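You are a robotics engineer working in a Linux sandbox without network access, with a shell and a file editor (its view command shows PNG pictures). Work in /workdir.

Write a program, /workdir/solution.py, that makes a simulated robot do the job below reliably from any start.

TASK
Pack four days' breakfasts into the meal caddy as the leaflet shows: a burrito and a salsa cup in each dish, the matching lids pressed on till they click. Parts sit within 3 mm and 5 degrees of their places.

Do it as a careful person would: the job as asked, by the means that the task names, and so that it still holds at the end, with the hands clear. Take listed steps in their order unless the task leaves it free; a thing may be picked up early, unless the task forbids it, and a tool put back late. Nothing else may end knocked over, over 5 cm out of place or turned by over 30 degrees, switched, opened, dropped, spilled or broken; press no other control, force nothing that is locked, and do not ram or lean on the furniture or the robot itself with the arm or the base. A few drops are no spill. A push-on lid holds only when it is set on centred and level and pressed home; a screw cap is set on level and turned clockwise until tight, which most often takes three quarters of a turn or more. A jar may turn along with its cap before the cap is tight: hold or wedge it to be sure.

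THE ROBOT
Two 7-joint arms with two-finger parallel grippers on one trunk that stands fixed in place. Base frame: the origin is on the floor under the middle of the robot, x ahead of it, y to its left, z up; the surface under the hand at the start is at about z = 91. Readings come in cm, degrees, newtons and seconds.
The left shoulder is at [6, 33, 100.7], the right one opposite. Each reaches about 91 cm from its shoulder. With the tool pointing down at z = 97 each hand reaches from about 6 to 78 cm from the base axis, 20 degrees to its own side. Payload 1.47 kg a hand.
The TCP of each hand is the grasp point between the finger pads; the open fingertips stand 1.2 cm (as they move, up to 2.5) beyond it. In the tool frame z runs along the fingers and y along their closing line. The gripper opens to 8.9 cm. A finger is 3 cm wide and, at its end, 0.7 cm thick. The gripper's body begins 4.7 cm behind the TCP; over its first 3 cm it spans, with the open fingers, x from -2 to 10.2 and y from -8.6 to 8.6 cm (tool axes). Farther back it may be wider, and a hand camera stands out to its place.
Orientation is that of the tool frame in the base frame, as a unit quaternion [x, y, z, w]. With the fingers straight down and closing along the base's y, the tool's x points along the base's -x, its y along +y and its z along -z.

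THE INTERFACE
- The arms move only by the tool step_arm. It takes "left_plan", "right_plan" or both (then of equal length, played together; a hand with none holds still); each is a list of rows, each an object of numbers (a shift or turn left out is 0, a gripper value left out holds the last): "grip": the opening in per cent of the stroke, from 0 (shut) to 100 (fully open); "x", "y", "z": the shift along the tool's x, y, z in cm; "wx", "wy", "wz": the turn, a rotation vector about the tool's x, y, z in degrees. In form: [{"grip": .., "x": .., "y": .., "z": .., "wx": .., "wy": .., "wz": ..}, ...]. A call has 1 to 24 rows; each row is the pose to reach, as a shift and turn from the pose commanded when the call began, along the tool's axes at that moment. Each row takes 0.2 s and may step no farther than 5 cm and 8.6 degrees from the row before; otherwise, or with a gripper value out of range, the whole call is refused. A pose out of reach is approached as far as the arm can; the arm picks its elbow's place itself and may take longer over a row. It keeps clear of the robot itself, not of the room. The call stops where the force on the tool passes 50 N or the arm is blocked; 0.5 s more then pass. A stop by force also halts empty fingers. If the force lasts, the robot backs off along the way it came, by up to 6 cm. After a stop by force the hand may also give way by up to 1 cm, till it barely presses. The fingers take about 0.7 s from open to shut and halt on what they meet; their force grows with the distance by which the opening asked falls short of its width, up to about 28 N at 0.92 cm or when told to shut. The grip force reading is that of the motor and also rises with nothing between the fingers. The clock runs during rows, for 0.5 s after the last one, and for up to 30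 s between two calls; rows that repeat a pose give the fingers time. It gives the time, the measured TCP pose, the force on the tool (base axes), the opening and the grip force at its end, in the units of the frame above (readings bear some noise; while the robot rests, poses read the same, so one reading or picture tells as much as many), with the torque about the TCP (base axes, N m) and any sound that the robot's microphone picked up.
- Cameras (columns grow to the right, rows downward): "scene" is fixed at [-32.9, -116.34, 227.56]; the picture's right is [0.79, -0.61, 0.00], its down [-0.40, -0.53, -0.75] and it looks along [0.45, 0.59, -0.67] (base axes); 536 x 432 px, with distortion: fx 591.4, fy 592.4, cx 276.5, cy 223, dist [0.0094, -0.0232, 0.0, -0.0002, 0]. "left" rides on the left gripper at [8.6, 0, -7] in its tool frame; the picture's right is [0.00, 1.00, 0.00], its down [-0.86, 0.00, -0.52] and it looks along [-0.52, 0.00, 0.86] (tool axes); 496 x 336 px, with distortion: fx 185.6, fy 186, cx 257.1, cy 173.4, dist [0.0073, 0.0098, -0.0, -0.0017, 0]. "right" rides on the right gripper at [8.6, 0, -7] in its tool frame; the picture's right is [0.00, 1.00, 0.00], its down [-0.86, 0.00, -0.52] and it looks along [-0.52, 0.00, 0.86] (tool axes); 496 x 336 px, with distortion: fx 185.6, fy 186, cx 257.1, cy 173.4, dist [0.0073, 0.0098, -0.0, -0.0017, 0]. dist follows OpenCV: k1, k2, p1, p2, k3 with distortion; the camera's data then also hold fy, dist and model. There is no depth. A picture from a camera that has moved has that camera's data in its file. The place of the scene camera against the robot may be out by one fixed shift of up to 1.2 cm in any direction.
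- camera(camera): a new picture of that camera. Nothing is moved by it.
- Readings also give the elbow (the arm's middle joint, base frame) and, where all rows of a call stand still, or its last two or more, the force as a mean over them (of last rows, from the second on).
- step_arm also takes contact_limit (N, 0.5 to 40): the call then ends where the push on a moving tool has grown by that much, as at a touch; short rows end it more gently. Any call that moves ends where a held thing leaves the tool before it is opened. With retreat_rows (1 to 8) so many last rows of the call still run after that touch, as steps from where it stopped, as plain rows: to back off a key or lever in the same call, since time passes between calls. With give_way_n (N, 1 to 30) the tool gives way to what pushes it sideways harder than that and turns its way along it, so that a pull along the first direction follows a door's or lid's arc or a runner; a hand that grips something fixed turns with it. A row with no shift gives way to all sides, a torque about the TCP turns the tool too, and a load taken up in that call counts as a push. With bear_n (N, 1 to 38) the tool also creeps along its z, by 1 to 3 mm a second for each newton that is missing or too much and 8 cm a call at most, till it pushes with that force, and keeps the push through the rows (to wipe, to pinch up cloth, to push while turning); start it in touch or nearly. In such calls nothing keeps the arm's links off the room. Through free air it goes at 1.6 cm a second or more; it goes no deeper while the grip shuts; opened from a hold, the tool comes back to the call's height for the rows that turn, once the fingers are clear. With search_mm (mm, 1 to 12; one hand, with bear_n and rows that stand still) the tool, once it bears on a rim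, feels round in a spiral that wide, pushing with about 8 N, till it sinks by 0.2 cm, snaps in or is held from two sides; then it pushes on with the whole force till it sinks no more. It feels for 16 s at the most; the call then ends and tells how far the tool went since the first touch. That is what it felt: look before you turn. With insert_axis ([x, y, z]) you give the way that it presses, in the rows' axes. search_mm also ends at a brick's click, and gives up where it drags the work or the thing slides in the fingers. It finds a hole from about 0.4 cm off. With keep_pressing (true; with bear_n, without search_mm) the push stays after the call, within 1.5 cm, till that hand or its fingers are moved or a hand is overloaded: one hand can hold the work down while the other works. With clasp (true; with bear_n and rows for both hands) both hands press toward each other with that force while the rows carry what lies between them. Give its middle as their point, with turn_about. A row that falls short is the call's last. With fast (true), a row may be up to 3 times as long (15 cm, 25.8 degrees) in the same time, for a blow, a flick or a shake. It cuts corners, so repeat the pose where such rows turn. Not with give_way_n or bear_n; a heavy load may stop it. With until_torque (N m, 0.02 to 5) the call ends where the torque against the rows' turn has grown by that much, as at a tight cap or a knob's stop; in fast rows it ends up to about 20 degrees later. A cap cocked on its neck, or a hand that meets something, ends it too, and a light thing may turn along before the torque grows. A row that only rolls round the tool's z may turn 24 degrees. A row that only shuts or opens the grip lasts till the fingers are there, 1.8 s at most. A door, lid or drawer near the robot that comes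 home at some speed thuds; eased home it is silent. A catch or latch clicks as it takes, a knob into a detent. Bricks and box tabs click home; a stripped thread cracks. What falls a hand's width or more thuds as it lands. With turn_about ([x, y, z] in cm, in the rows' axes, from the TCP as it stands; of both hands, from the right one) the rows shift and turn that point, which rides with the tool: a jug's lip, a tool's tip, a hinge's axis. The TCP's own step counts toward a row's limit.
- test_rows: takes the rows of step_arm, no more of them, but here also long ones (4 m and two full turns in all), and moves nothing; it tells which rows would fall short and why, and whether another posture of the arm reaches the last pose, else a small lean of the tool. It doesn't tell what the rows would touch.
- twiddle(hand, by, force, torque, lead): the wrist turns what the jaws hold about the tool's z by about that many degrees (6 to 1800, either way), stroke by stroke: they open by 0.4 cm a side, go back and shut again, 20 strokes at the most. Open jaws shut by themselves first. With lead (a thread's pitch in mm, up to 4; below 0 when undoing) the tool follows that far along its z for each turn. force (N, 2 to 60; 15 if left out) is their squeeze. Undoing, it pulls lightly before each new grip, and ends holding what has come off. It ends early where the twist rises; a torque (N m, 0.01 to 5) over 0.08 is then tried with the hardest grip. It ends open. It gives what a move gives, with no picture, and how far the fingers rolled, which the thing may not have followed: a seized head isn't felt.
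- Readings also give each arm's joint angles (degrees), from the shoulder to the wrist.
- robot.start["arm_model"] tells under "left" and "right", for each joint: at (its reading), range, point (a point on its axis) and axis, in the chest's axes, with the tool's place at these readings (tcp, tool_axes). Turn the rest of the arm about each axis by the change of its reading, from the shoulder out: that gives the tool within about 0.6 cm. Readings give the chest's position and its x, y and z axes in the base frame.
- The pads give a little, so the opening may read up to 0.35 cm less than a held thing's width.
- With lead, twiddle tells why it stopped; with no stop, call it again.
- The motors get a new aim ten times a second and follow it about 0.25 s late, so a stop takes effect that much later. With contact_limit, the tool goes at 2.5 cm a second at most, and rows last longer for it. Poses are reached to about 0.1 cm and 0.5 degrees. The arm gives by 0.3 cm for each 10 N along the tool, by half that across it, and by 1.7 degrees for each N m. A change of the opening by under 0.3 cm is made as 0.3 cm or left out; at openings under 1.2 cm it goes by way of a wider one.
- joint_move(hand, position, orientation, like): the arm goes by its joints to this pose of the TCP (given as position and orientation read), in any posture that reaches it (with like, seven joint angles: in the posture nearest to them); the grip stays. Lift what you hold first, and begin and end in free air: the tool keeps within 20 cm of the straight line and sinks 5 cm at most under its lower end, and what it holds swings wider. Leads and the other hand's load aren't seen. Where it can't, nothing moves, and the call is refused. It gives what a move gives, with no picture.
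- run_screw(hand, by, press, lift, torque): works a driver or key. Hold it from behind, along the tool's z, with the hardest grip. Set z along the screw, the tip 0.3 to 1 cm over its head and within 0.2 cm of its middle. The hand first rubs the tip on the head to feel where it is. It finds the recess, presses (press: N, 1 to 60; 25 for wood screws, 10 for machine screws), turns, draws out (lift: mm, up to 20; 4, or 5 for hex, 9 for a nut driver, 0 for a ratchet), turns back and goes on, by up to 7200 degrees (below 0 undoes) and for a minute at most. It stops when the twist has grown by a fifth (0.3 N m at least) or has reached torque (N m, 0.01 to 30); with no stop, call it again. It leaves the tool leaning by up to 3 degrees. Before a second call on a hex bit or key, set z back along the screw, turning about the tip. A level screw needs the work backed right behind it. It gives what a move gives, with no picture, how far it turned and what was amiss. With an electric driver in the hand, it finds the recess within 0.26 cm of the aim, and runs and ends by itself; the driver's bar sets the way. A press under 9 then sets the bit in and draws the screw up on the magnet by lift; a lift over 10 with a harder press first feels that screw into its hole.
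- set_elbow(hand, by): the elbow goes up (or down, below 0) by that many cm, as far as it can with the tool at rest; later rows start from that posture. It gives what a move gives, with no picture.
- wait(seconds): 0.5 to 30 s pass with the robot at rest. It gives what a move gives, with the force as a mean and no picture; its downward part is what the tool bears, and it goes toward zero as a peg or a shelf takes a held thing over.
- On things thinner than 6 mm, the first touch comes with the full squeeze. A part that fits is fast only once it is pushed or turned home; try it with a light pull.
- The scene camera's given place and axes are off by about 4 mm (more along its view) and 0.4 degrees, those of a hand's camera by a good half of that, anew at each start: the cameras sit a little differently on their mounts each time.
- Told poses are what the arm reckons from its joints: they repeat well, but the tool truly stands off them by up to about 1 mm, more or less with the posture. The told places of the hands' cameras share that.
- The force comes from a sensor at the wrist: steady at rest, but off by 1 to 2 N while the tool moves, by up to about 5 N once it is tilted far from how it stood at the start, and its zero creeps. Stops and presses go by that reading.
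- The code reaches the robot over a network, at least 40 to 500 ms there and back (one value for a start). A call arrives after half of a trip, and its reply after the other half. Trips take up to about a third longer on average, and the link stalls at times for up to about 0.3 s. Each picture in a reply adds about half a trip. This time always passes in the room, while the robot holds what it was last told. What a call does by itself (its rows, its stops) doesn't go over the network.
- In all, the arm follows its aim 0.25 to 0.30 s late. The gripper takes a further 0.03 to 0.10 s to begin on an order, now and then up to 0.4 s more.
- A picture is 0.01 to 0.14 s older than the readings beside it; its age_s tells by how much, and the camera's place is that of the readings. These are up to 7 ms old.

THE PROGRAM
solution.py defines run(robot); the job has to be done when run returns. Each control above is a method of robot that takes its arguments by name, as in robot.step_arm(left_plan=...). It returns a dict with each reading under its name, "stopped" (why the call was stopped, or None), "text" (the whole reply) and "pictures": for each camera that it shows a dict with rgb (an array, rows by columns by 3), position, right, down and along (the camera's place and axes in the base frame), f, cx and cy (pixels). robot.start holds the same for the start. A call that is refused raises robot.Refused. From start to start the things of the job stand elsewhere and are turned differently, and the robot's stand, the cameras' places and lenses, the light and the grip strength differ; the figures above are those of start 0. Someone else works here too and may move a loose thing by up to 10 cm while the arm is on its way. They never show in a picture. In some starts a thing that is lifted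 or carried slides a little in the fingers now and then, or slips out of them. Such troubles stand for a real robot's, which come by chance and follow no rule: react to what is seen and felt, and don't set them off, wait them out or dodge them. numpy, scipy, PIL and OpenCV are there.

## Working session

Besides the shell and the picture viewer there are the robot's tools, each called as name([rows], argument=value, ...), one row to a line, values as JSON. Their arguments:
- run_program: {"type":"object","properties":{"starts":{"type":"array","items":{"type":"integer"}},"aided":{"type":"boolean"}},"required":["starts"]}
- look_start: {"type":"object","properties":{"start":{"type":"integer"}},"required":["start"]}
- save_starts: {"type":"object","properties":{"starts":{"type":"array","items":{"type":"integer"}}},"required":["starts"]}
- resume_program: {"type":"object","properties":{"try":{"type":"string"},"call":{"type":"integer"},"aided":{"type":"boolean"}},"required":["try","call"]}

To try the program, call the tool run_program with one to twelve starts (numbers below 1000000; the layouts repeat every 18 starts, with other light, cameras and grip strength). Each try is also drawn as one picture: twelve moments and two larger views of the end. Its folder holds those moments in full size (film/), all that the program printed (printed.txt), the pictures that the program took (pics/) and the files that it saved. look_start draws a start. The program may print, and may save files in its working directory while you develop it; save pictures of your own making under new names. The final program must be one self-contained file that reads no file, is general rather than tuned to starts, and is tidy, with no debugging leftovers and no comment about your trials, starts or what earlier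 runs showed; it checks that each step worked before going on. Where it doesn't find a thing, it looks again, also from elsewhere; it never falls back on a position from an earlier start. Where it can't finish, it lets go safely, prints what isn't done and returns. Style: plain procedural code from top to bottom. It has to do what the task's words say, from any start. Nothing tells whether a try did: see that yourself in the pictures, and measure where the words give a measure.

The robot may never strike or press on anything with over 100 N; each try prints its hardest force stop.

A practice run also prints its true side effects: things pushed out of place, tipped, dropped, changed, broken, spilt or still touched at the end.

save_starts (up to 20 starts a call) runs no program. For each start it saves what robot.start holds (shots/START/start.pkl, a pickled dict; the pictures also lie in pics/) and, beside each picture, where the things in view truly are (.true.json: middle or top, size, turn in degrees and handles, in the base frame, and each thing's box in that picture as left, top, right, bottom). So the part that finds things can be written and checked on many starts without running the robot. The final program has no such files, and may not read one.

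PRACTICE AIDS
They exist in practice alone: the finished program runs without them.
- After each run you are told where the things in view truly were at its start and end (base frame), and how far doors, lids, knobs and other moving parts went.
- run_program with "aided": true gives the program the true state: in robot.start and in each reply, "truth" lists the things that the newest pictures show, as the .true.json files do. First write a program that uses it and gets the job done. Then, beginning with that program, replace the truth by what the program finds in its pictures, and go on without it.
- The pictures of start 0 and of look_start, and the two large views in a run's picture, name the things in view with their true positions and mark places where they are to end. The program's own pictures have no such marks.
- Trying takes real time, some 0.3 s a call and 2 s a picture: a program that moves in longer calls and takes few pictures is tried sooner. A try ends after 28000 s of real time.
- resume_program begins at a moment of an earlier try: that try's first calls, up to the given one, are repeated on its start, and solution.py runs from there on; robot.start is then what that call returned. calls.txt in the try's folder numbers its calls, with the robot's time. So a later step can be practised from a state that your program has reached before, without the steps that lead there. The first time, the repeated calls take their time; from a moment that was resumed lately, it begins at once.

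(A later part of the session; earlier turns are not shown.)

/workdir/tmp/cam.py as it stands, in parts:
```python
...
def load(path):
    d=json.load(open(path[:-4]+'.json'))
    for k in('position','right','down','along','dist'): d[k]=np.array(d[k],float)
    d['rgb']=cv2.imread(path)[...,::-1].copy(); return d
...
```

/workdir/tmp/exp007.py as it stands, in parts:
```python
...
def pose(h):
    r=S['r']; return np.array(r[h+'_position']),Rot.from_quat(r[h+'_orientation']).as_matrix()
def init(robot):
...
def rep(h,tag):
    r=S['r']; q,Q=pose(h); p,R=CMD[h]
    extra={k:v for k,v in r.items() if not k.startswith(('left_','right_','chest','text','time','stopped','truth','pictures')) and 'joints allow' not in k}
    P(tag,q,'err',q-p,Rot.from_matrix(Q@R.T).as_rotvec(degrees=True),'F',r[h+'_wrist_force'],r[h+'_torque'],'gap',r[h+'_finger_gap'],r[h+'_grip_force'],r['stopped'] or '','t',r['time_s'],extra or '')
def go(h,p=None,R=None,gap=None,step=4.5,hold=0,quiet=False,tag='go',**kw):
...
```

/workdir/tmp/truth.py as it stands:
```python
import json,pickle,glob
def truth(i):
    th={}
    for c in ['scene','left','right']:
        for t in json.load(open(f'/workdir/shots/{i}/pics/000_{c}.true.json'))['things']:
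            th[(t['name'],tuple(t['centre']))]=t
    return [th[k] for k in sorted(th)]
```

```bash
mkdir -p /workdir/src && cd /workdir && cat > src/a_model.py <<'E'
"""Packs four breakfasts into the meal caddy, in the order of the leaflet.

Lengths are in cm and angles in degrees. A pose is a 4 x 4 matrix. The frame of
a thing has its origin on the foot, z up and y along the dishes toward the cup.
"""
import cv2
import numpy as np
from numpy.linalg import inv, norm
from scipy.linalg import eigh
from scipy.ndimage import gaussian_filter1d, uniform_filter1d
from scipy.spatial.transform import Rotation

COUNTER = 91.0
SIDE = {"left": 1, "right": -1}
STROKE = 8.89
HOVER = 5.0

DAYS = ("MON", "TUE", "WED", "THU")
COLOURS = ("red", "yellow", "green", "blue")
STEPS = {"dish": COLOURS, "burrito": ("cream",) * 4, "cup": ("red", "lime") * 2, "lid": COLOURS}
HUES = {"red": 0, "yellow": 49, "lime": 98, "green": 135, "blue": 224}
SLOTS = (-12.9, -4.3, 4.3, 12.9)
IN_DISH = {"burrito": (0, -2.7, 0.4), "cup": (0, 6.4, 0.4), "lid": (0, 0, 1.68)}
FLOORS = {"tray": 0.4, "caddy": 1.2, "dish": 0.4}

# Half width, half length and height.
SIZES = {"caddy": (19.1, 11.2, 4.5), "tray": (15.5, 7.25, 1.2), "dish": (2.7, 9.2, 2.2),
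         "burrito": (2.1, 5.6, 3.6), "cup": (2.2, 2.2, 3.5), "lid": (3.0, 9.5, 3.4)}

# The robot, its newest readings, the cameras' mounts and all that has been seen.
world = {}


# ---------------------------------------------------------------- poses

def frame(place=(0, 0, 0), turn=(0, 0, 0)):
    pose = np.eye(4)
    pose[:3, :3] = Rotation.from_rotvec(turn, degrees=True).as_matrix()
    pose[:3, 3] = place
    return pose


def shifted(pose, x=0.0, y=0.0, z=0.0):
    return frame((x, y, z)) @ pose


def carried(pose, points):
    return points @ np.swapaxes(pose[..., :3, :3], -1, -2) + pose[..., None, :3, 3]


def offset(first, second):
    """The shift and turn that lead from one pose to another, in the first one's axes."""
    step = inv(first) @ second
    return np.r_[step[:3, 3], Rotation.from_matrix(step[:3, :3]).as_rotvec(degrees=True)]


def apart(first, second):
    return norm(first[:2, 3] - second[:2, 3])


def yaw_of(pose):
    return np.degrees(np.arctan2(-pose[..., 0, 1], pose[..., 1, 1]))


def wrapped(angle):
    return (angle + 180) % 360 - 180


def ramp(value, zero, one):
    return np.clip((value - zero) / (one - zero), 0, 1)


def grid(*axes):
    return np.stack(np.meshgrid(*axes, indexing="ij"), -1).reshape(-1, len(axes)).astype(float)


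# ---------------------------------------------------------------- shapes

def outline(width, length, radius, z, x=0.0, y=0.0):
    """Points round a level rectangle with rounded corners, given by its half sizes."""
    angles = np.radians(np.arange(0, 91, 15) if radius else [0])
    corner = np.c_[width - radius * (1 - np.cos(angles)), length - radius * (1 - np.sin(angles))]
    points = np.vstack([corner * signs for signs in grid((1, -1), (1, -1))])
    return np.c_[points + (x, y), np.full(len(points), z)]


def guides():
    """Middle and half sizes of the top of each rib that guides a dish into the caddy."""
    sides = [(x + a, 0.8 + b, 0.22, 1.6) for x in SLOTS for a in (-3.17, 3.17) for b in (-7, 7)]
    return sides + [(x, 0.8 + b, 2.75, 0.22) for x in SLOTS for b in (-9.67, 9.67)]


def faces(kind, colour):
    """The convex parts of one colour whose outlines show a thing, each with its say in a match."""
    if kind == "caddy":
        labels = [(outline(2.8, 0.87, 0, 1.22, x, -10.2), c, 1) for x, c in zip(SLOTS, COLOURS)]
        return labels + [(outline(w, l, 0, 2.1, x, y), "white", 0.5) for x, y, w, l in guides()]
    if kind == "tray":
        return [(np.r_[outline(15.5, 7.25, 2, 1.2), outline(15, 6.75, 1.5, 0)], colour, 1)]
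    if kind == "dish":
        rings = [outline(2.68, 9.17, 0.75, 2.2), outline(2.68, 9.17, 0.75, 0.5), outline(2.4, 8.9, 0.5, 0)]
        return [(np.vstack(rings), colour, 1)]
    if kind == "lid":
        band = np.r_[outline(2.98, 9.48, 1.05, 0.96), outline(2.98, 9.48, 1.05, 0)]
        return [(band, colour, 0.5), (outline(2.12, 1.62, 0, 3.41), colour, 1.5)]
    if kind == "cup":
        wall = np.r_[outline(1.53, 1.53, 1.53, 0), outline(2, 2, 2, 3)]
        return [(outline(1.83, 1.83, 1.83, 3.47), colour, 2), (wall, colour, 0)]
    rings = []
    for angle in np.radians((0, 30, 60, 90)):
        ring = outline(1, 1, 1, 0)[:, [0, 2, 1]] * (2.13, 0, 1.85) * (0.45 + 0.55 * np.cos(angle))
        rings += [ring + (0, end * (3.93 + 1.54 * np.sin(angle)), 1.8) for end in (1, -1)]
    return [(np.vstack(rings), colour, 1)]


def boxes(kind, to_sight=False):
    """Rows of middle and half sizes: where a thing bars the hand, or else the sight."""
    w, l, h = SIZES[kind]
    if kind == "caddy":
        ribs = [(x, y, 1.6, a, b, 0.45) for x, y, a, b in guides()]
        handles = [(x, 0.8, 4.1, 0.5, 5.8, 0.4) if to_sight else (x, 0.8, 2.3, 0.8, 5.8, 2.2)
                   for x in (-18.5, 18.5)]
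        return np.array(ribs + handles + [(0, 0, 0.55, 18.2, l, 0.55)])
    if kind in ("dish", "lid") and to_sight or kind == "tray":
        top = 0.5 if kind == "lid" else h / 2
        plate = (0, 0, h, 2.25, 1.75, 0.05) if kind == "lid" else (0, 0, 0.15, w, l, 0.15)
        return np.array([(s * (w - 0.13), 0, top, 0.2, l, top) for s in (1, -1)]
                        + [(0, s * (l - 0.13), top, w, 0.2, top) for s in (1, -1)] + [plate])
    if kind == "burrito":
        return np.array([(0, 0, 1.8, w, l - 0.9, 0.9), (0, 0, 1.8, 1.7, l - 0.5, 1.5),
                         (0, 0, 1.8, 1.1, l - 0.9, 1.85), (0, 0, 1.8, 1.1, l, 1.0)])
    if kind == "cup":
        return np.array([(0, 0, 3.25, a, b, 0.25) for a, b in ((2.2, 1), (1.75, 1.75), (1, 2.2))]
                        + [(0, 0, 1.5, 1.6, 1.6, 1.5)])
    return np.array([(0, 0, h / 2, w, l, h / 2)])


def fingertip(gap):
    """How far the fingertips stand beyond the TCP at this opening."""
    return np.sqrt(5.5 ** 2 - (gap / 2 - 0.9) ** 2) - 2.96


def finger_faces(gap):
    end = fingertip(gap) - 0.22
    across = (gap / 2, gap / 2 + 0.7)
    pad = np.r_[grid((-1.44, 1.44), across, [end]), grid((-1.55, 1.55), across, (end - 0.11, end - 3.5))]
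    return [(pad * (1, side, 1), "black", 1) for side in (1, -1)]


def hand_boxes(gap):
    end = fingertip(gap)
    return np.array([(0, s * (gap / 2 + 0.6), end - 2, 1.65, 0.7, 2.1) for s in (1, -1)]
                    + [(0, s * (gap / 2 + 2), end - 6, 1.6, 2.8, 2.6) for s in (1, -1)]
                    + [(0, 0, -8, 3.7, 9, 0.5), (-0.8, 0, -6.5, 1, 9, 3.8)])


def hand_points(gap):
    """Points on the fingers, their links, the camera and the wrist, in the tool's frame."""
    end, y = fingertip(gap), gap / 2
    half = np.vstack([grid((-1.5, -0.5, 0.5, 1.5), (y, y + 0.7), [end]),
                      grid((-1.5, -0.5, 0.5, 1.5), [y + 1.2], (end - 0.7, end - 2.2)),
                      grid((-1.6, 1.6), [y + 2.2], [end - 4]), grid((-1.6, 1.6), [y + 3.3], [end - 5.5]),
                      grid((-2, 2), [y + 4.2], (-4.7, -7.7)), grid((-4, 4), [6.5], (-8, -14)),
                      grid([10.3], (1, 3), [-5.7]), grid((6.7, 11.7), [3], (-8, -10)),
                      grid([-7.2], [3], (-9.5, -13.5)), grid((-5, 5), [5], (-20, -28))])
    return np.r_[half, half * (1, -1, 1)]


def probes(kind, colour):
    """Groups of points of a thing that do (weight above 0) or don't show a colour from above."""
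    w, l, h = SIZES[kind]
    if kind == "caddy":
        across = np.array((0, -2.3, 2.3))
        return [(c, 1.2, grid(x + across, np.array(ys) - 10.2), weight) for x, c in zip(SLOTS, COLOURS)
                for ys, weight in (((0.4, -0.4), 0.25), ((-1.7, -3), -0.25))]
    if kind == "cup":
        circle = outline(1, 1, 1, 0)[::2, :2]
        return [(colour, h, np.r_[circle[:1] * 0, circle * 1.3], 1), (colour, h, circle * 2.15, -1)]
    if kind == "lid":
        band = np.r_[grid((-2.85, 2.85), np.linspace(-8, 8, 8)), grid((-1.5, 0, 1.5), (-9.35, 9.35))]
        return [(colour, h, grid((0, -1.7, 1.7), (1.1, -1.1)), 0.5), (colour, 0.5, band, 0.8),
                (colour, h, grid((-1, 0, 1), (-4.5, -2.4, 2.4, 4.5)), -0.8)]
    along, across = np.linspace(0.8 - l, l - 0.8, 7), np.linspace(0.7 - w, w - 0.7, 3)
    z = 1.9 if kind == "burrito" else h
    return [(colour, z, np.r_[[(0, 0)], grid(across, along)], 1),
            (colour, z, grid((-w - 0.8, w + 0.8), along), -0.5),
            (colour, z, grid(across, (-l - 0.8, l + 0.8)), -0.5)]


def new_thing(kind, colour, day=None):
    return {"kind": kind, "colour": colour, "day": day, "faces": faces(kind, colour), "pose": None,
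            "lost": True, "packed": False, "clicked": False, "sense": 0.0, "tries": 0}


def the(kind, day=None):
    return next(t for t in world["things"] if t["kind"] == kind and t["day"] == day)


def others(*leave_out):
    """The things whose place is known, without the given ones."""
    return [t for t in world["things"] if not t["lost"] and not any(t is o for o in leave_out)]


def place_of(thing):
    """The pose in which the leaflet shows a part."""
    if thing["kind"] == "dish":
        return the("caddy")["pose"] @ frame((SLOTS[thing["day"]], 0.8, FLOORS["caddy"]))
    return the("dish", thing["day"])["pose"] @ frame(IN_DISH[thing["kind"]])


def levelled(thing, pose):
    """That pose, set upright on whatever floor lies under it."""
    z = COUNTER
    for other in others(thing):
        if other["kind"] in FLOORS and SIZES[other["kind"]][0] > SIZES[thing["kind"]][0] - 0.5:
            if (np.abs(offset(other["pose"], pose)[:2]) < SIZES[other["kind"]][:2]).all():
                on_dish = other["kind"] == "dish" and thing["kind"] in IN_DISH
                rise = IN_DISH[thing["kind"]][2] if on_dish else FLOORS[other["kind"]]
                z = max(z, other["pose"][2, 3] + rise)
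    return frame((*pose[:2, 3], z), (0, 0, yaw_of(pose)))


E
cat > src/b_vision.py <<'E'
# ---------------------------------------------------------------- pictures

def camera_pose(picture):
    axes = np.c_[picture["right"], picture["down"], picture["along"]]
    return frame(picture["position"], Rotation.from_matrix(axes).as_rotvec(degrees=True))


def make_view(hand, picture):
    """A picture freed of its colour cast, with the pose of the tool that took it."""
    rgb = picture["rgb"].astype(np.float32)
    top, low = rgb.max(2), rgb.min(2)
    grey = rgb[(top - low < 0.25 * top) & (low > 70) & (top < 250)]
    cast = np.median(grey / grey.mean(1, keepdims=True), 0) if len(grey) else np.float32(1)
    return {**picture, "hand": hand, "image": np.minimum(rgb / cast, 255 / cast.max()),
            "gap": world["reading"][hand + "_finger_gap"],
            "tool": camera_pose(picture) @ inv(world["told mount"][hand])}


def eye_of(view):
    return view["tool"] @ world["mount"][view["hand"]]


def pixels(view, points):
    """Where points in the camera's frame show; far outside for those that can't."""
    depth = np.maximum(points[:, 2], 1e-3)
    x, y = np.clip(points[:, 0] / depth, -3, 3), np.clip(points[:, 1] / depth, -3, 3)
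    k1, k2, p1, p2, k3 = view["dist"]
    r2 = x * x + y * y
    gain = np.maximum(1 + r2 * (k1 + r2 * (k2 + r2 * k3)), 0.7)
    return np.c_[view["f"] * (x * gain + 2 * p1 * x * y + p2 * (r2 + 2 * x * x)) + view["cx"],
                 view["fy"] * (y * gain + p1 * (r2 + 2 * y * y) + 2 * p2 * x * y) + view["cy"]]


def in_frame(view, spots, border=3):
    return ((spots > border) & (spots < np.array(view["rgb"].shape[1::-1]) - 1 - border)).all(-1)


def sample(image, spots):
    return cv2.remap(image, spots.astype(np.float32), None, cv2.INTER_LINEAR, borderMode=cv2.BORDER_REPLICATE)


def hidden(eye, points, screens):
    """Which points lie behind any of the screens (pairs of a pose and its boxes)."""
    result = np.zeros(len(points), bool)
    for pose, rows in screens:
        back = inv(pose)
        start = carried(back, eye[None, :3, 3])
        rays = (carried(back, points) - start + 1e-9)[:, None]
        middle, half = (rows[:, :3] - start) / rays, rows[:, 3:] / np.abs(rays)
        enter, leave = (middle - half).max(2), (middle + half).min(2)
        result |= ((enter < leave) & (enter < 1) & (leave > 0)).any(1)
    return result


def screens_for(thing, view):
    result = [(t["pose"], boxes(t["kind"], True)) for t in others(thing)]
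    return result + [(view["tool"], hand_boxes(view["gap"]))]


def flat_patch(view, pose, xs, ys, z, screens=None):
    """The picture redrawn on a grid in a pose's level z, and which cells of it are in sight."""
    points, eye = carried(pose, grid(xs, ys, [z])), eye_of(view)
    spots = pixels(view, carried(inv(eye), points))
    seen = in_frame(view, spots, 1)
    seen[seen] = ~hidden(eye, points[seen], screens or [(view["tool"], hand_boxes(view["gap"]))])
    return sample(view["image"], spots.reshape(len(xs), len(ys), 2)), seen.reshape(len(xs), len(ys))


def tint(rgb, colour):
    """How strongly pixels show a colour; a fall by 0.45 makes an edge."""
    top = rgb.max(-1) + 12
    a = (rgb[..., 0] - (rgb[..., 1] + rgb[..., 2]) / 2) / top
    b = (rgb[..., 1] - rgb[..., 2]) * 0.866 / top
    hue, depth = np.degrees(np.arctan2(b, a)), np.hypot(a, b)
    if colour == "white":
        return 9 * np.log(rgb.min(-1) + 12)
    if colour == "black":
        return -1.3 * np.log(np.clip(top, 50, 150)) - 2 * ramp(depth, 0.2, 0.6)
    if colour == "cream":
        warm = ramp(np.abs(wrapped(hue - 45)), 45, 28) * ramp(depth, 0.45, 0.3)
        return 1.4 * warm * ramp(0.34 * a + 0.94 * b, 0.015, 0.095)
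    depth = depth * ramp(np.abs(wrapped(hue - HUES[colour])), 36, 20)
    return np.log1p(np.maximum(depth - 0.03, 0) / 0.06)


# ---------------------------------------------------------------- fitting outlines

def outline_samples(view, to_camera, points):
    """Points every few pixels along a convex part's outline (camera frame), and their directions."""
    points = carried(to_camera, points)
    if points[:, 2].min() < 1:
        return np.zeros((0, 3)), np.zeros((0, 3))
    flat = points[:, :2] / points[:, 2:]
    first = cv2.convexHull(flat.astype(np.float32), returnPoints=False)[:, 0]
    second = np.roll(first, -1)
    ends = np.r_[0, np.cumsum(norm(flat[second] - flat[first], axis=1) * view["f"])]
    way = np.arange(1, ends[-1], 3.0)
    side = np.searchsorted(ends, way, "right") - 1
    share = (way - ends[side]) / np.diff(ends)[side]
    a, b = points[first[side]], points[second[side]]
    share = share * a[:, 2] / (share * a[:, 2] + (1 - share) * b[:, 2])
    return a + share[:, None] * (b - a), b - a


def find_edges(view, spots, normals, colour, radius):
    """How many pixels outward of each spot the colour ends (nan: nowhere), and where it runs on."""
    steps = np.arange(-np.ceil(radius.max()) - 3, np.ceil(radius.max()) + 3.1, 0.5)
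    lines = spots[:, None] + steps[:, None] * normals[:, None]
    along = (normals[:, ::-1] * (1, -1))[:, None]
    rgb = sum(sample(view["image"], lines + k * along) for k in (-1, 0, 1)) / 3
    level = uniform_filter1d(tint(rgb, colour), 3, axis=1)
    fall = np.maximum(level[:, 2:-10], level[:, 4:-8]) - np.minimum(level[:, 9:-3], level[:, 11:-1])
    away = np.abs(steps[6:-6]) / radius[:, None]
    best = np.argmax(np.sqrt(np.maximum(fall, 0)) * (1 - 0.3 * away ** 2) * (away <= 1), 1)
    rows = np.arange(len(spots))
    found = fall[rows, best] > 0.45
    best = best + 6
    if colour not in ("black", "white"):
        rgb = rgb - rgb.mean(-1, keepdims=True)
    contrast = rgb[rows, best - 3] - rgb[rows, best + 4]
    slope = -gaussian_filter1d((rgb * contrast[:, None]).sum(-1), 1, axis=1, order=1)
    best = best + np.argmax(slope[rows[:, None], best[:, None] + np.arange(-4, 4)], 1) - 4
    before, peak, after = (slope[rows, best + k] for k in (-1, 0, 1))
    fine = np.clip((before - after) / np.minimum(2 * (before - 2 * peak + after), -1e-6), -1, 1)
    runs_on = (level[:, len(steps) // 2 - 2:len(steps) // 2 + 7].min(1) > 0.8) & (colour in HUES)
    return np.where(found, steps[best] + fine / 2, np.nan), runs_on


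def observe(parts, pose, view, screens, reach):
    """Compares outlines with a picture. Per visible sample: the miss in pixels, the pixels per cm,
    its say, whether the colour runs on, and how it moves with the thing and with the camera."""
    eye = eye_of(view)
    to_camera = inv(eye) @ pose
    samples = [outline_samples(view, to_camera, part[0]) for part in parts]
    part = np.repeat(np.arange(len(parts)), [len(s[0]) for s in samples])
    points, ways = (np.vstack([s[k] for s in samples]) for k in (0, 1))
    seen = in_frame(view, pixels(view, points))
    seen[seen] = ~hidden(eye, carried(eye, points[seen]), screens)
    part, points, ways = part[seen], points[seen], ways[seen]
    spots = pixels(view, points)
    normals = (pixels(view, points + 1e-3 * ways) - spots)[:, ::-1] * (1, -1)
    normals /= norm(normals, axis=1, keepdims=True) + 1e-12
    push = np.c_[normals, -(normals * points[:, :2]).sum(1) / points[:, 2]] * view["f"] / points[:, 2:]
    scale = norm(push, axis=1)
    miss, runs_on = np.zeros(len(part)), np.zeros(len(part), bool)
    colours = np.array([p[1] for p in parts])[part]
    for colour in set(colours):
        rows = colours == colour
        radius = np.clip(scale[rows] * (min(reach, 0.3) if colour == "white" else reach), 2, 25)
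        miss[rows], runs_on[rows] = find_edges(view, spots[rows], normals[rows], colour, radius)
    local = push @ to_camera[:3, :3]
    return {"miss": miss, "scale": scale, "say": np.array([p[2] for p in parts])[part], "runs on": runs_on,
            "weight": np.where(colours == "white", 0.2 if reach < 0.45 else 0.0, 1.0),
            "by thing": np.c_[local, np.radians(np.cross(carried(inv(to_camera), points), local))],
            "by camera": -np.c_[push, np.radians(np.cross(points, push))]}


def observe_thing(thing, pose, views, reach):
    seen = []
    for view in views:
        screens = [s for s in screens_for(thing, view)[:-1] if apart(s[0], pose) < 30]
        screens.append((view["tool"], hand_boxes(view["gap"])))
        if thing["kind"] == "caddy":
            screens.append((pose, boxes("caddy", True)))
        if thing["kind"] == "cup":
            screens.append((pose, np.array([(0, 0, 3.15, 2.15, 2.15, 0.25)])))
        seen.append(observe(thing["faces"], pose, view, screens, reach))
    return {key: np.concatenate([s[key] for s in seen]) for key in seen[0]}


def robust_step(slopes, seen, reach, drift, slack):
    """The change that best removes the misses, outliers aside, held back by the slack allowed."""
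    found = np.isfinite(seen["miss"])
    slopes, miss = slopes[found], seen["miss"][found]
    spread = np.maximum(0.6, reach * seen["scale"][found] / 2)
    stiff = 1 / np.square(slack)
    step = np.zeros(len(stiff))
    for _ in range(4):
        weights = 0.5 * seen["weight"][found] / (1 + ((miss - slopes @ step) / spread) ** 2)
        step = np.linalg.solve(slopes.T * weights @ slopes + np.diag(stiff),
                               slopes.T * weights @ miss - stiff * drift)
    return step


def grade(thing, seen):
    """The share of an outline that a picture confirms, and that it doesn't belie, in the worst direction."""
    ways = seen["by thing"][:, :2]
    ways = ways / (norm(ways, axis=1, keepdims=True) + 1e-9) * np.sqrt(seen["say"])[:, None]
    rough = 0.15 if thing["kind"] in ("burrito", "tray") else 0.04
    hit = np.abs(np.nan_to_num(seen["miss"], nan=99)) < 0.9 + rough * seen["scale"]
    open_to_doubt = hit | seen["runs on"]
    whole = ways.T @ ways + 2 * np.eye(2)
    return (eigh(ways[hit].T @ ways[hit], whole)[0][0],
            eigh(ways[open_to_doubt].T @ ways[open_to_doubt] + 2 * np.eye(2), whole)[0][0])


def fit(thing, pose, views, slack, reach):
    """Moves a pose till the thing's outlines lie on the pictures' edges; gives it with its grades."""
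    prior = pose
    while True:
        seen = observe_thing(thing, pose, views, reach)
        step = robust_step(seen["by thing"], seen, reach, offset(prior, pose), slack)
        pose = pose @ frame(step[:3], step[3:])
        if reach < 0.2:
            seen["miss"] -= seen["by thing"] @ step
            return (pose, *grade(thing, seen))
        reach *= 0.6


def level_slack(shift, turn):
    return np.array([shift, shift, 1e-3, 1e-3, 1e-3, turn])


def calibrate(views, reaches):
    """Finds how the cameras truly sit, from the fingers and from things seen in several pictures."""
    things = [t for t in others() if t["kind"] not in ("burrito", "tray")]
    slack = np.concatenate([[0.4] * 3 + [0.25] * 3] * 2 + [level_slack(1, 3)] * len(things))
    for reach in reaches:
        blocks, slopes = [], []
        for view in views:
            knuckles = np.array([(0, 0, fingertip(view["gap"]) - 4, 2, 9, 1.2)])
            seen = [observe(finger_faces(view["gap"]), view["tool"], view, [(view["tool"], knuckles)], reach)]
            seen += [observe_thing(t, t["pose"], [view], reach) for t in things]
            for index, block in enumerate(seen):
                slope = np.zeros((len(block["miss"]), len(things) + 2, 6))
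                slope[:, list(SIDE).index(view["hand"])] = block["by camera"]
                if index:
                    slope[:, index + 1] = block["by thing"]
                slopes.append(slope.reshape(-1, len(slack)))
            blocks += seen
        drift = np.zeros(len(slack))
        drift[:12] = np.concatenate([offset(world["told mount"][h], world["mount"][h]) for h in SIDE])
        seen = {key: np.concatenate([b[key] for b in blocks]) for key in blocks[0]}
        steps = robust_step(np.vstack(slopes), seen, reach, drift, slack).reshape(-1, 6)
        for hand, step in zip(SIDE, steps):
            world["mount"][hand] = world["mount"][hand] @ frame(step[:3], step[3:])
        for thing, step in zip(things, steps[2:]):
            thing["pose"] = thing["pose"] @ frame(step[:3], step[3:])


# ---------------------------------------------------------------- finding things

CELL = 0.35
MAP_X, MAP_Y = np.arange(15, 100, CELL), np.arange(-90, 90, CELL)


def colour_map(views, colour, z):
    """How much each spot at this height shows a colour, over all the views that see it."""
    total, count = 0.02, 0.1
    for view in views:
        kept = view.setdefault("maps", {})
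        if z not in kept:
            rgb, seen = flat_patch(view, np.eye(4), MAP_X, MAP_Y, z)
            kept[z] = rgb[seen].astype(np.uint8), seen
        rgb, seen = kept[z]
        shown = np.zeros(seen.shape, np.float32)
        shown[seen] = ramp(tint(rgb.astype(np.float32), colour), 0.4, 1.3)
        total, count = total + shown, count + seen
    return (total / count).astype(np.float32)


def proposals(thing, views, rise, number):
    """Upright poses at which the colours in the views look most like the thing."""
    groups = [(colour_map(views, colour, round(COUNTER + rise + z, 1)), points / CELL, weight)
              for colour, z, points, weight in probes(thing["kind"], thing["colour"])]
    yaws = {"cup": [0], "caddy": range(0, 360, 3)}.get(thing["kind"], range(0, 180, 5))
    found = [np.zeros((0, 4))]
    for shown, points, weight in groups[:None if thing["kind"] == "caddy" else 1:2]:
        seeds = np.argwhere(shown > 0.4)
        seeds = seeds[np.random.default_rng(0).permutation(len(seeds))[:2500]]
        for yaw in yaws if len(seeds) else ():
            turn = frame(turn=(0, 0, yaw))[:2, :2]
            middles = seeds - turn @ points[0]
            score = sum(w * sample(m, (middles[:, None] + p @ turn.T)[..., ::-1]).mean(1) for m, p, w in groups)
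            found.append(np.c_[score, middles * CELL + (MAP_X[0], MAP_Y[0]), np.full(len(score), yaw)])
    found = np.vstack(found)
    found = found[found[:, 0] > 0.2]
    for twin in others(thing):
        if (twin["kind"], twin["colour"]) == (thing["kind"], thing["colour"]):
            found = found[norm(found[:, 1:3] - twin["pose"][:2, 3], axis=1) > 3]
    poses = []
    while len(found) and len(poses) < number:
        _, x, y, yaw = found[np.argmax(found[:, 0])]
        poses.append(frame((x, y, COUNTER + rise), (0, 0, yaw)))
        found = found[norm(found[:, 1:3] - (x, y), axis=1) > 2.5]
    return poses


def divider_sense(dish, view):
    """Above 0 where the picture shows the dish's divider at the end that its pose says."""
    ys = np.arange(2.9, 4.51, 0.1)
    marks = []
    for end in (1, -1):
        rgb, seen = flat_patch(view, dish["pose"], np.linspace(-1.6, 1.6, 9), end * ys, 2.15,
                               screens_for(dish, view))
        if seen.all(1).sum() < 4:
            return 0.0
        profile = np.median(np.log(rgb[seen.all(1)].sum(-1) + 30), 0)
        marks.append(np.std(profile - np.polyval(np.polyfit(ys, profile, 1), ys)))
    return marks[0] - marks[1]


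def print_sense(lid, view):
    """Above 0 where the day on a lid reads the way that its pose says."""
    rgb, seen = flat_patch(view, lid["pose"], np.linspace(-1.95, 1.95, 78), np.linspace(1.1, -1.1, 44), 3.41)
    if not seen.all():
        return 0.0
    ink = np.ascontiguousarray(rgb.mean(-1).T) * (-1 if lid["colour"] == "yellow" else 1)
    word = cv2.putText(np.zeros((120, 300), np.uint8), DAYS[lid["day"]], (20, 95), cv2.FONT_HERSHEY_SIMPLEX, 3, 255, 11)
    x, y, w, h = cv2.boundingRect(word)
    likeness = np.zeros(2)
    for width, height in grid(range(58, 75, 4), (18, 21, 24)).astype(int):
        sized = np.pad(cv2.resize(word[y:y + h, x:x + w], (width, height), interpolation=cv2.INTER_AREA), 2)
        sized = cv2.GaussianBlur(sized.astype(np.float32), (0, 0), 1.5)
        both = [cv2.matchTemplate(ink, s.copy(), cv2.TM_CCOEFF_NORMED).max() for s in (sized, sized[::-1, ::-1])]
        likeness = np.maximum(likeness, both)
    return likeness[0] - likeness[1]


def orient(thing, views):
    """Turns the pose of a loose dish or lid end for end if the pictures speak for that."""
    sense = {"dish": divider_sense, "lid": print_sense}.get(thing["kind"])
    if sense and not thing["packed"]:
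        thing["sense"] += sum(sense(thing, view) for view in views)
        if thing["sense"] < 0:
            thing["pose"], thing["sense"] = thing["pose"] @ frame(turn=(0, 0, 180)), -thing["sense"]


def nearest_views(views, pose, number=3):
    return sorted(views, key=lambda view: apart(view["tool"], pose))[:number]


def is_taken(thing, pose):
    return any(t["kind"] == thing["kind"] and t["colour"] == thing["colour"] and apart(t["pose"], pose) < 2.5
               for t in others(thing))


def find(thing, views):
    """Looks for a thing that stands upright anywhere in the views."""
    best, best_grade = None, 0.55
    for pose in proposals(thing, views, 0.4 * (thing["kind"] == "burrito"), 5):
        pose, sure, _ = fit(thing, levelled(thing, pose), nearest_views(views, pose), level_slack(2, 10), 1.1)
        if sure > best_grade and not is_taken(thing, pose):
            best, best_grade = pose, sure
        if best_grade > 0.75:
            break
    thing["grade"] = best_grade
    if best is not None:
        thing.update(pose=best, lost=False, sense=0.0)
        orient(thing, nearest_views(views, best))
    return best is not None


def find_leaflet(views):
    """The foot of the leaning leaflet: the plane on which the print in two views falls together."""
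    ys, best = np.arange(-50, 50, 0.4), (0.0, None)
    for x in np.arange(58, 92, 0.5):
        prints = []
        for view in views:
            rgb, seen = flat_patch(view, frame((x, 0, COUNTER), (0, -60, 0)), np.arange(1, 12, 0.4), ys, 0)
            grey = np.log(rgb.mean(-1) + 20)
            prints.append((cv2.GaussianBlur(grey, (0, 0), 1) - cv2.GaussianBlur(grey, (0, 0), 3)) * seen)
        shared, power = (cv2.blur(p, (9, 9)) for p in (prints[0] * prints[1], prints[0] ** 2 + prints[1] ** 2))
        agree = np.clip(2 * shared / (power + 0.002), 0, 1) ** 2
        along = np.convolve(np.sqrt(agree[5:].mean(0)), np.ones(100), "same")
        if along.max() > best[0]:
            best = (along.max(), (x, ys[along > 0.98 * along.max()].mean()))
    return best[1]


E
cat > tmp/t_survey.py <<'E'
import sys,time,pickle; sys.path.insert(0,'/workdir/tmp')
exec(open('/workdir/src/a_model.py').read()+open('/workdir/src/b_vision.py').read())
from truth import truth
np.set_printoptions(suppress=True,precision=2,linewidth=200)
def setup(L):
    world.clear(); world.update({'told mount':{},'mount':{}}); views=[]
    world['things']=[new_thing('caddy','white'),new_thing('tray','red')]+[new_thing(k,c,d) for k in STEPS for d,c in enumerate(STEPS[k])]
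    for tag,h,p,r in L:
        world['reading']=r
        if h not in world['mount']:
            world['told mount'][h]=world['mount'][h]=inv(frame(r[h+'_position'],Rotation.from_quat(r[h+'_orientation']).as_rotvec(degrees=True)))@camera_pose(p)
        views.append(make_view(h,p))
    return views
def errs(st):
    out=[]
    for t in world['things']:
        if t['lost']: out.append('%s:LOST'%t['kind']); continue
        c=[x for x in truth(st%18) if x['name'].split()[-1]==t['kind'] and norm(np.array(x['centre'][:2])-t['pose'][:2,3])<3]
        if c:
            e=t['pose'][:2,3]-c[0]['centre'][:2]; a=wrapped(yaw_of(t['pose'])-c[0]['yaw'])
            if t['kind']=='cup': a=0
            if t['kind']=='burrito': a=a%180-90
            out.append('%s %.2f(%d,%d,%.0f)'%(t['kind'][:2],t['grade'],round(e[0]*10),round(e[1]*10),a)+(' s%.2f'%t['sense'] if t['sense'] else ''))
        else: out.append('%s %.2f?(%.0f,%.0f,%.0f)'%(t['kind'][:2],t['grade'],*t['pose'][:2,3],yaw_of(t['pose']))+(' s%.2f'%t['sense'] if t['sense'] else ''))
    return ' '.join(out)
if __name__=='__main__':
  for st in map(int,sys.argv[1:]):
    views=setup(pickle.load(open(f'/workdir/runs/008_start{st}/log.pkl','rb'))); t0=time.time()
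    calibrate(views,(.8,.5,.3,.15)); m0=[offset(world['told mount'][h],world['mount'][h]) for h in SIDE]; t1=time.time()
    for t in world['things']: find(t,views)
    t2=time.time(); calibrate(views,(.4,.25,.15,.1)); t3=time.time()
    print(st,'t %.1f %.1f %.1f'%(t1-t0,t2-t1,t3-t2),np.round(find_leaflet([views[2],views[4]]),1),*m0,*[offset(world['told mount'][h],world['mount'][h]) for h in SIDE]); print('  ',errs(st))
E
python3 tmp/t_survey.py 18 20 21 22 26 28
```

```text
18 t 0.0 7.0 0.7 [67.5  1.4] [ 0.15 -0.08 -0.3   0.08  0.12  0.09] [-0.01  0.22 -0.11  0.06  0.01 -0.  ] [ 0.13 -0.05 -0.31  0.26  0.23  0.13] [ 0.02  0.17 -0.06 -0.26 -0.06  0.12]
   ca 0.65(2,-1,-0) tr 0.77?(38,45,95) di 0.63(2,-2,1) s0.24 di 0.85(1,-1,-0) s0.40 di 0.69(3,-2,-0) s0.28 di 0.77(2,-2,-0) s0.22 bu 0.82(2,-1,-0) bu 0.89(2,-1,-1) bu 0.79(0,-2,-0) bu 0.79(2,0,-0) cu 0.92(0,0,0) cu 0.93(1,1,0) cu 0.64(1,1,0) cu 0.57(0,1,0) li 0.81(1,0,0) s0.24 li 0.73(0,0,-0) s1.40 li 0.79(0,0,1) s0.95 li 0.82?(62,-40,-90) s1.01
20 t 0.0 7.4 0.5 [77.5 -3. ] [-0.09  0.25 -0.17  0.05  0.03  0.22] [0.04 0.13 0.15 0.09 0.13 0.32] [-0.05  0.24 -0.16 -0.01 -0.1   0.2 ] [-0.    0.14  0.13  0.16  0.36  0.31]
   ca 0.66(1,-1,0) tr 0.74?(46,35,90) di 0.77(-1,-1,0) s0.29 di 0.95(0,-2,-0) s0.40 di 0.76(0,-2,-0) s0.27 di 0.84(0,-1,-0) s0.35 bu 0.86(0,-1,-1) bu 0.92(0,-2,1) bu 0.85(1,-3,0) bu 0.73(1,-3,1) cu 0.92(-1,-1,0) cu 0.62(0,-1,0) cu 0.79(-1,-1,0) cup:LOST lid:LOST lid:LOST li 0.65(-1,0,-0) s1.17 li 0.82?(76,-53,-85) s0.76
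21 t 0.0 6.9 0.5 [67.5 -2.4] [ 0.06  0.1   0.42  0.08  0.05 -0.1 ] [ 0.03  0.12 -0.11  0.05  0.03  0.01] [ 0.03  0.07  0.41 -0.03  0.19 -0.15] [-0.01  0.06 -0.08 -0.26  0.3   0.08]
   ca 0.69(2,0,0) tr 0.75?(37,31,87) di 0.95(-3,0,0) s0.37 di 0.89(-1,1,-0) s0.51 di 0.87(-3,0,0) s0.53 di 0.89(-2,1,-0) s0.47 bu 0.88(-3,-1,-1) bu 0.94(-2,0,0) bu 0.81(-2,0,1) bu 0.90(-2,0,1) cu 0.91(0,0,0) cu 0.91(1,1,0) cup:LOST cu 0.91(1,0,0) lid:LOST li 0.58(0,0,0) s0.40 li 0.58(0,0,0) s1.49 li 0.58?(61,-52,84) s1.14
22 t 0.0 7.6 0.8 [77.5  5.4] [-0.12 -0.06  0.    0.09 -0.   -0.12] [ 0.07  0.2   0.05  0.08 -0.04 -0.02] [-0.18 -0.09  0.01 -0.02  0.29 -0.18] [ 0.08  0.2   0.07  0.12 -0.05  0.15]
   ca 0.70(0,0,0) tr 0.60?(46,44,88) di 0.91(0,1,1) s0.39 di 0.78(-1,2,0) s0.58 di 0.56(-1,2,0) s0.28 di 0.85(-1,0,0) s0.41 bu 0.75(0,2,1) bu 0.74(0,1,1) bu 0.92(0,-1,3) bu 0.72(0,1,1) cu 0.82(-1,1,0) cu 0.92(0,1,0) cu 0.83(-1,1,0) cu 0.81(-1,1,0) li 0.88(-1,1,-0) s0.25 li 0.87(-1,1,-0) s1.30 li 0.66(-1,1,1) s1.19 li 0.90?(67,-36,-90) s0.63
26 t 0.0 6.5 0.8 [68.  5.] [-0.22  0.32  0.19  0.03 -0.04 -0.06] [ 0.09  0.31  0.33  0.05  0.03 -0.02] [-0.23  0.3   0.21 -0.04  0.05  0.11] [ 0.07  0.29  0.34 -0.03  0.16  0.02]
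   ca 0.89(1,0,0) tr 0.71?(38,44,86) di 0.89(-1,-1,0) s0.34 di 0.94(0,-1,-0) s0.58 di 0.78(0,-2,0) s0.21 di 0.95(0,-2,-0) s0.39 bu 0.92(-1,-2,1) bu 0.95(0,-2,1) bu 0.88(-2,-2,0) bu 0.89(0,-1,1) cu 0.96(-1,0,0) cu 0.96(-1,0,0) cu 0.94(-1,0,0) cu 0.93(-1,0,0) li 0.77(-1,0,0) s0.55 li 0.84(-1,1,-0) s1.41 li 0.58(-1,0,0) s0.92 li 0.84?(57,-36,-90) s1.24
28 t 0.0 6.0 0.7 [67.5 -2.8] [-0.2  -0.04 -0.33  0.07 -0.04 -0.09] [-0.16  0.21  0.03  0.06 -0.09 -0.14] [-0.19 -0.03 -0.35  0.12 -0.11 -0.12] [-0.16  0.21  0.07  0.09 -0.08 -0.24]
   ca 0.82(0,3,0) tr 0.69?(38,35,90) di 0.88(-1,1,1) s0.25 di 0.92(0,1,-0) s0.41 di 0.79(-1,1,-0) s0.28 di 0.81(-1,1,0) s0.32 bu 0.93(0,-1,-0) bu 0.90(-1,-1,0) bu 0.94(-1,1,1) bu 0.91(1,-1,2) cu 0.90(0,2,0) cu 0.97(0,2,0) cu 0.94(-1,2,0) cu 0.95(0,2,0) li 0.89(0,3,0) s0.39 li 0.88(0,2,-1) s0.84 li 0.79(0,2,-0) s1.47 li 0.83?(65,-49,-88) s0.76
```

```bash
cd /workdir && cat > tmp/draw.py <<'E'
import numpy as np, cv2
def overlay(G,view,things,zoom=3,reach=.15,crop=None):
    """G: solution globals"""
    im=cv2.resize(view['rgb'],None,fx=zoom,fy=zoom,interpolation=cv2.INTER_CUBIC); rec=[]; fe=G['find_edges']
    def spy(v,spots,normals,colour,radius):
        m,r=fe(v,spots,normals,colour,radius); rec.append((spots,normals,m)); return m,r
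    G['find_edges']=spy
    for t in things: G['observe_thing'](t,t['pose'],[view],reach)
    G['find_edges']=fe
    for sp,n,m in rec:
        for s,nn,mm in zip(sp,n,m):
            p=lambda q:tuple(np.int32((q+.5)*zoom))
            if np.isnan(mm): cv2.circle(im,p(s),1,(0,0,0),-1)
            elif abs(mm)<1: cv2.circle(im,p(s+nn*mm),1,(0,255,255),-1)
            else: cv2.line(im,p(s),p(s+nn*mm),(255,0,255),1)
    if crop and rec:
        c=np.vstack([r[0] for r in rec]); c=(c.min(0)+c.max(0))/2*zoom; im=cv2.getRectSubPix(im,crop,tuple(map(float,c)))
    elif crop: im=np.zeros((crop[1],crop[0],3),np.uint8)
    return im
def sheet(ims,n,name='/workdir/tmp/a.png'):
    ims=list(ims)+[np.zeros_like(ims[0])]*(-len(ims)%n)
    cv2.imwrite(name,np.vstack([np.hstack(ims[i:i+n]) for i in range(0,len(ims),n)])[...,::-1])
E
cat > tmp/t2.py <<'E'
__name__='x'; exec(open('/workdir/tmp/t_survey.py').read()); from draw import *
ims=[]
for st in (20,21):
    views=setup(pickle.load(open(f'/workdir/runs/008_start{st}/log.pkl','rb')))
    calibrate(views,(.8,.5,.3,.15))
    for t in world['things']: find(t,views)
    calibrate(views,(.4,.25,.15,.1))
    for d,c in enumerate(('red','yellow')):
        x=[x for x in truth(st%18) if x['name']==c+' dome lid'][0]; t=the('lid',d); t.update(pose=frame((*x['centre'][:2],91),(0,0,x['yaw'])),lost=False)
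        print(st,c,[(np.round(p[:2,3]-x['centre'][:2],1),yaw_of(p).round()) for p in proposals(t,views,0,3)],[np.round(fit(t,t['pose'],[v],level_slack(2,10),1.1)[1:],2) for v in views])
    L=[the('lid',d) for d in range(4)]
    ims+=[overlay(globals(),views[5],L,crop=(800,620)),overlay(globals(),views[4],[the('caddy')],crop=(800,620))]
sheet(ims,2)
E
python3 tmp/t2.py
```

```text
20 red [(array([-25.2,  75.7]), np.float64(-0.0)), (array([-23.5,  69. ]), np.float64(-0.0)), (array([-19.,  69.]), np.float64(-0.0))] [array([0.68, 0.79]), array([0.83, 1.  ]), array([0., 1.]), array([0., 1.]), array([0.86, 0.95]), array([0.77, 0.8 ])]
20 yellow [(array([-0.1, -0.3]), np.float64(85.0)), (array([-23.2,  95.2]), np.float64(80.0)), (array([-24.6,  77.1]), np.float64(90.0))] [array([0., 1.]), array([0.87, 0.98]), array([0., 1.]), array([0., 1.]), array([0.31, 1.  ]), array([0.76, 0.8 ])]
21 red [(array([-22.7,  71.6]), np.float64(175.0)), (array([-22.8,  64.9]), np.float64(-0.0)), (array([-17.2,  64.9]), np.float64(-0.0))] [array([0.72, 0.84]), array([0.84, 0.93]), array([0., 1.]), array([0., 1.]), array([0.79, 0.84]), array([0.79, 0.83])]
21 yellow [(array([0.4, 0.2]), np.float64(95.0)), (array([-41.6,  98.8]), np.float64(20.0)), (array([-40.8, 104. ]), np.float64(90.0))] [array([0.52, 0.91]), array([0.83, 0.96]), array([0., 1.]), array([0., 1.]), array([0.24, 1.  ]), array([0.78, 0.84])]
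```

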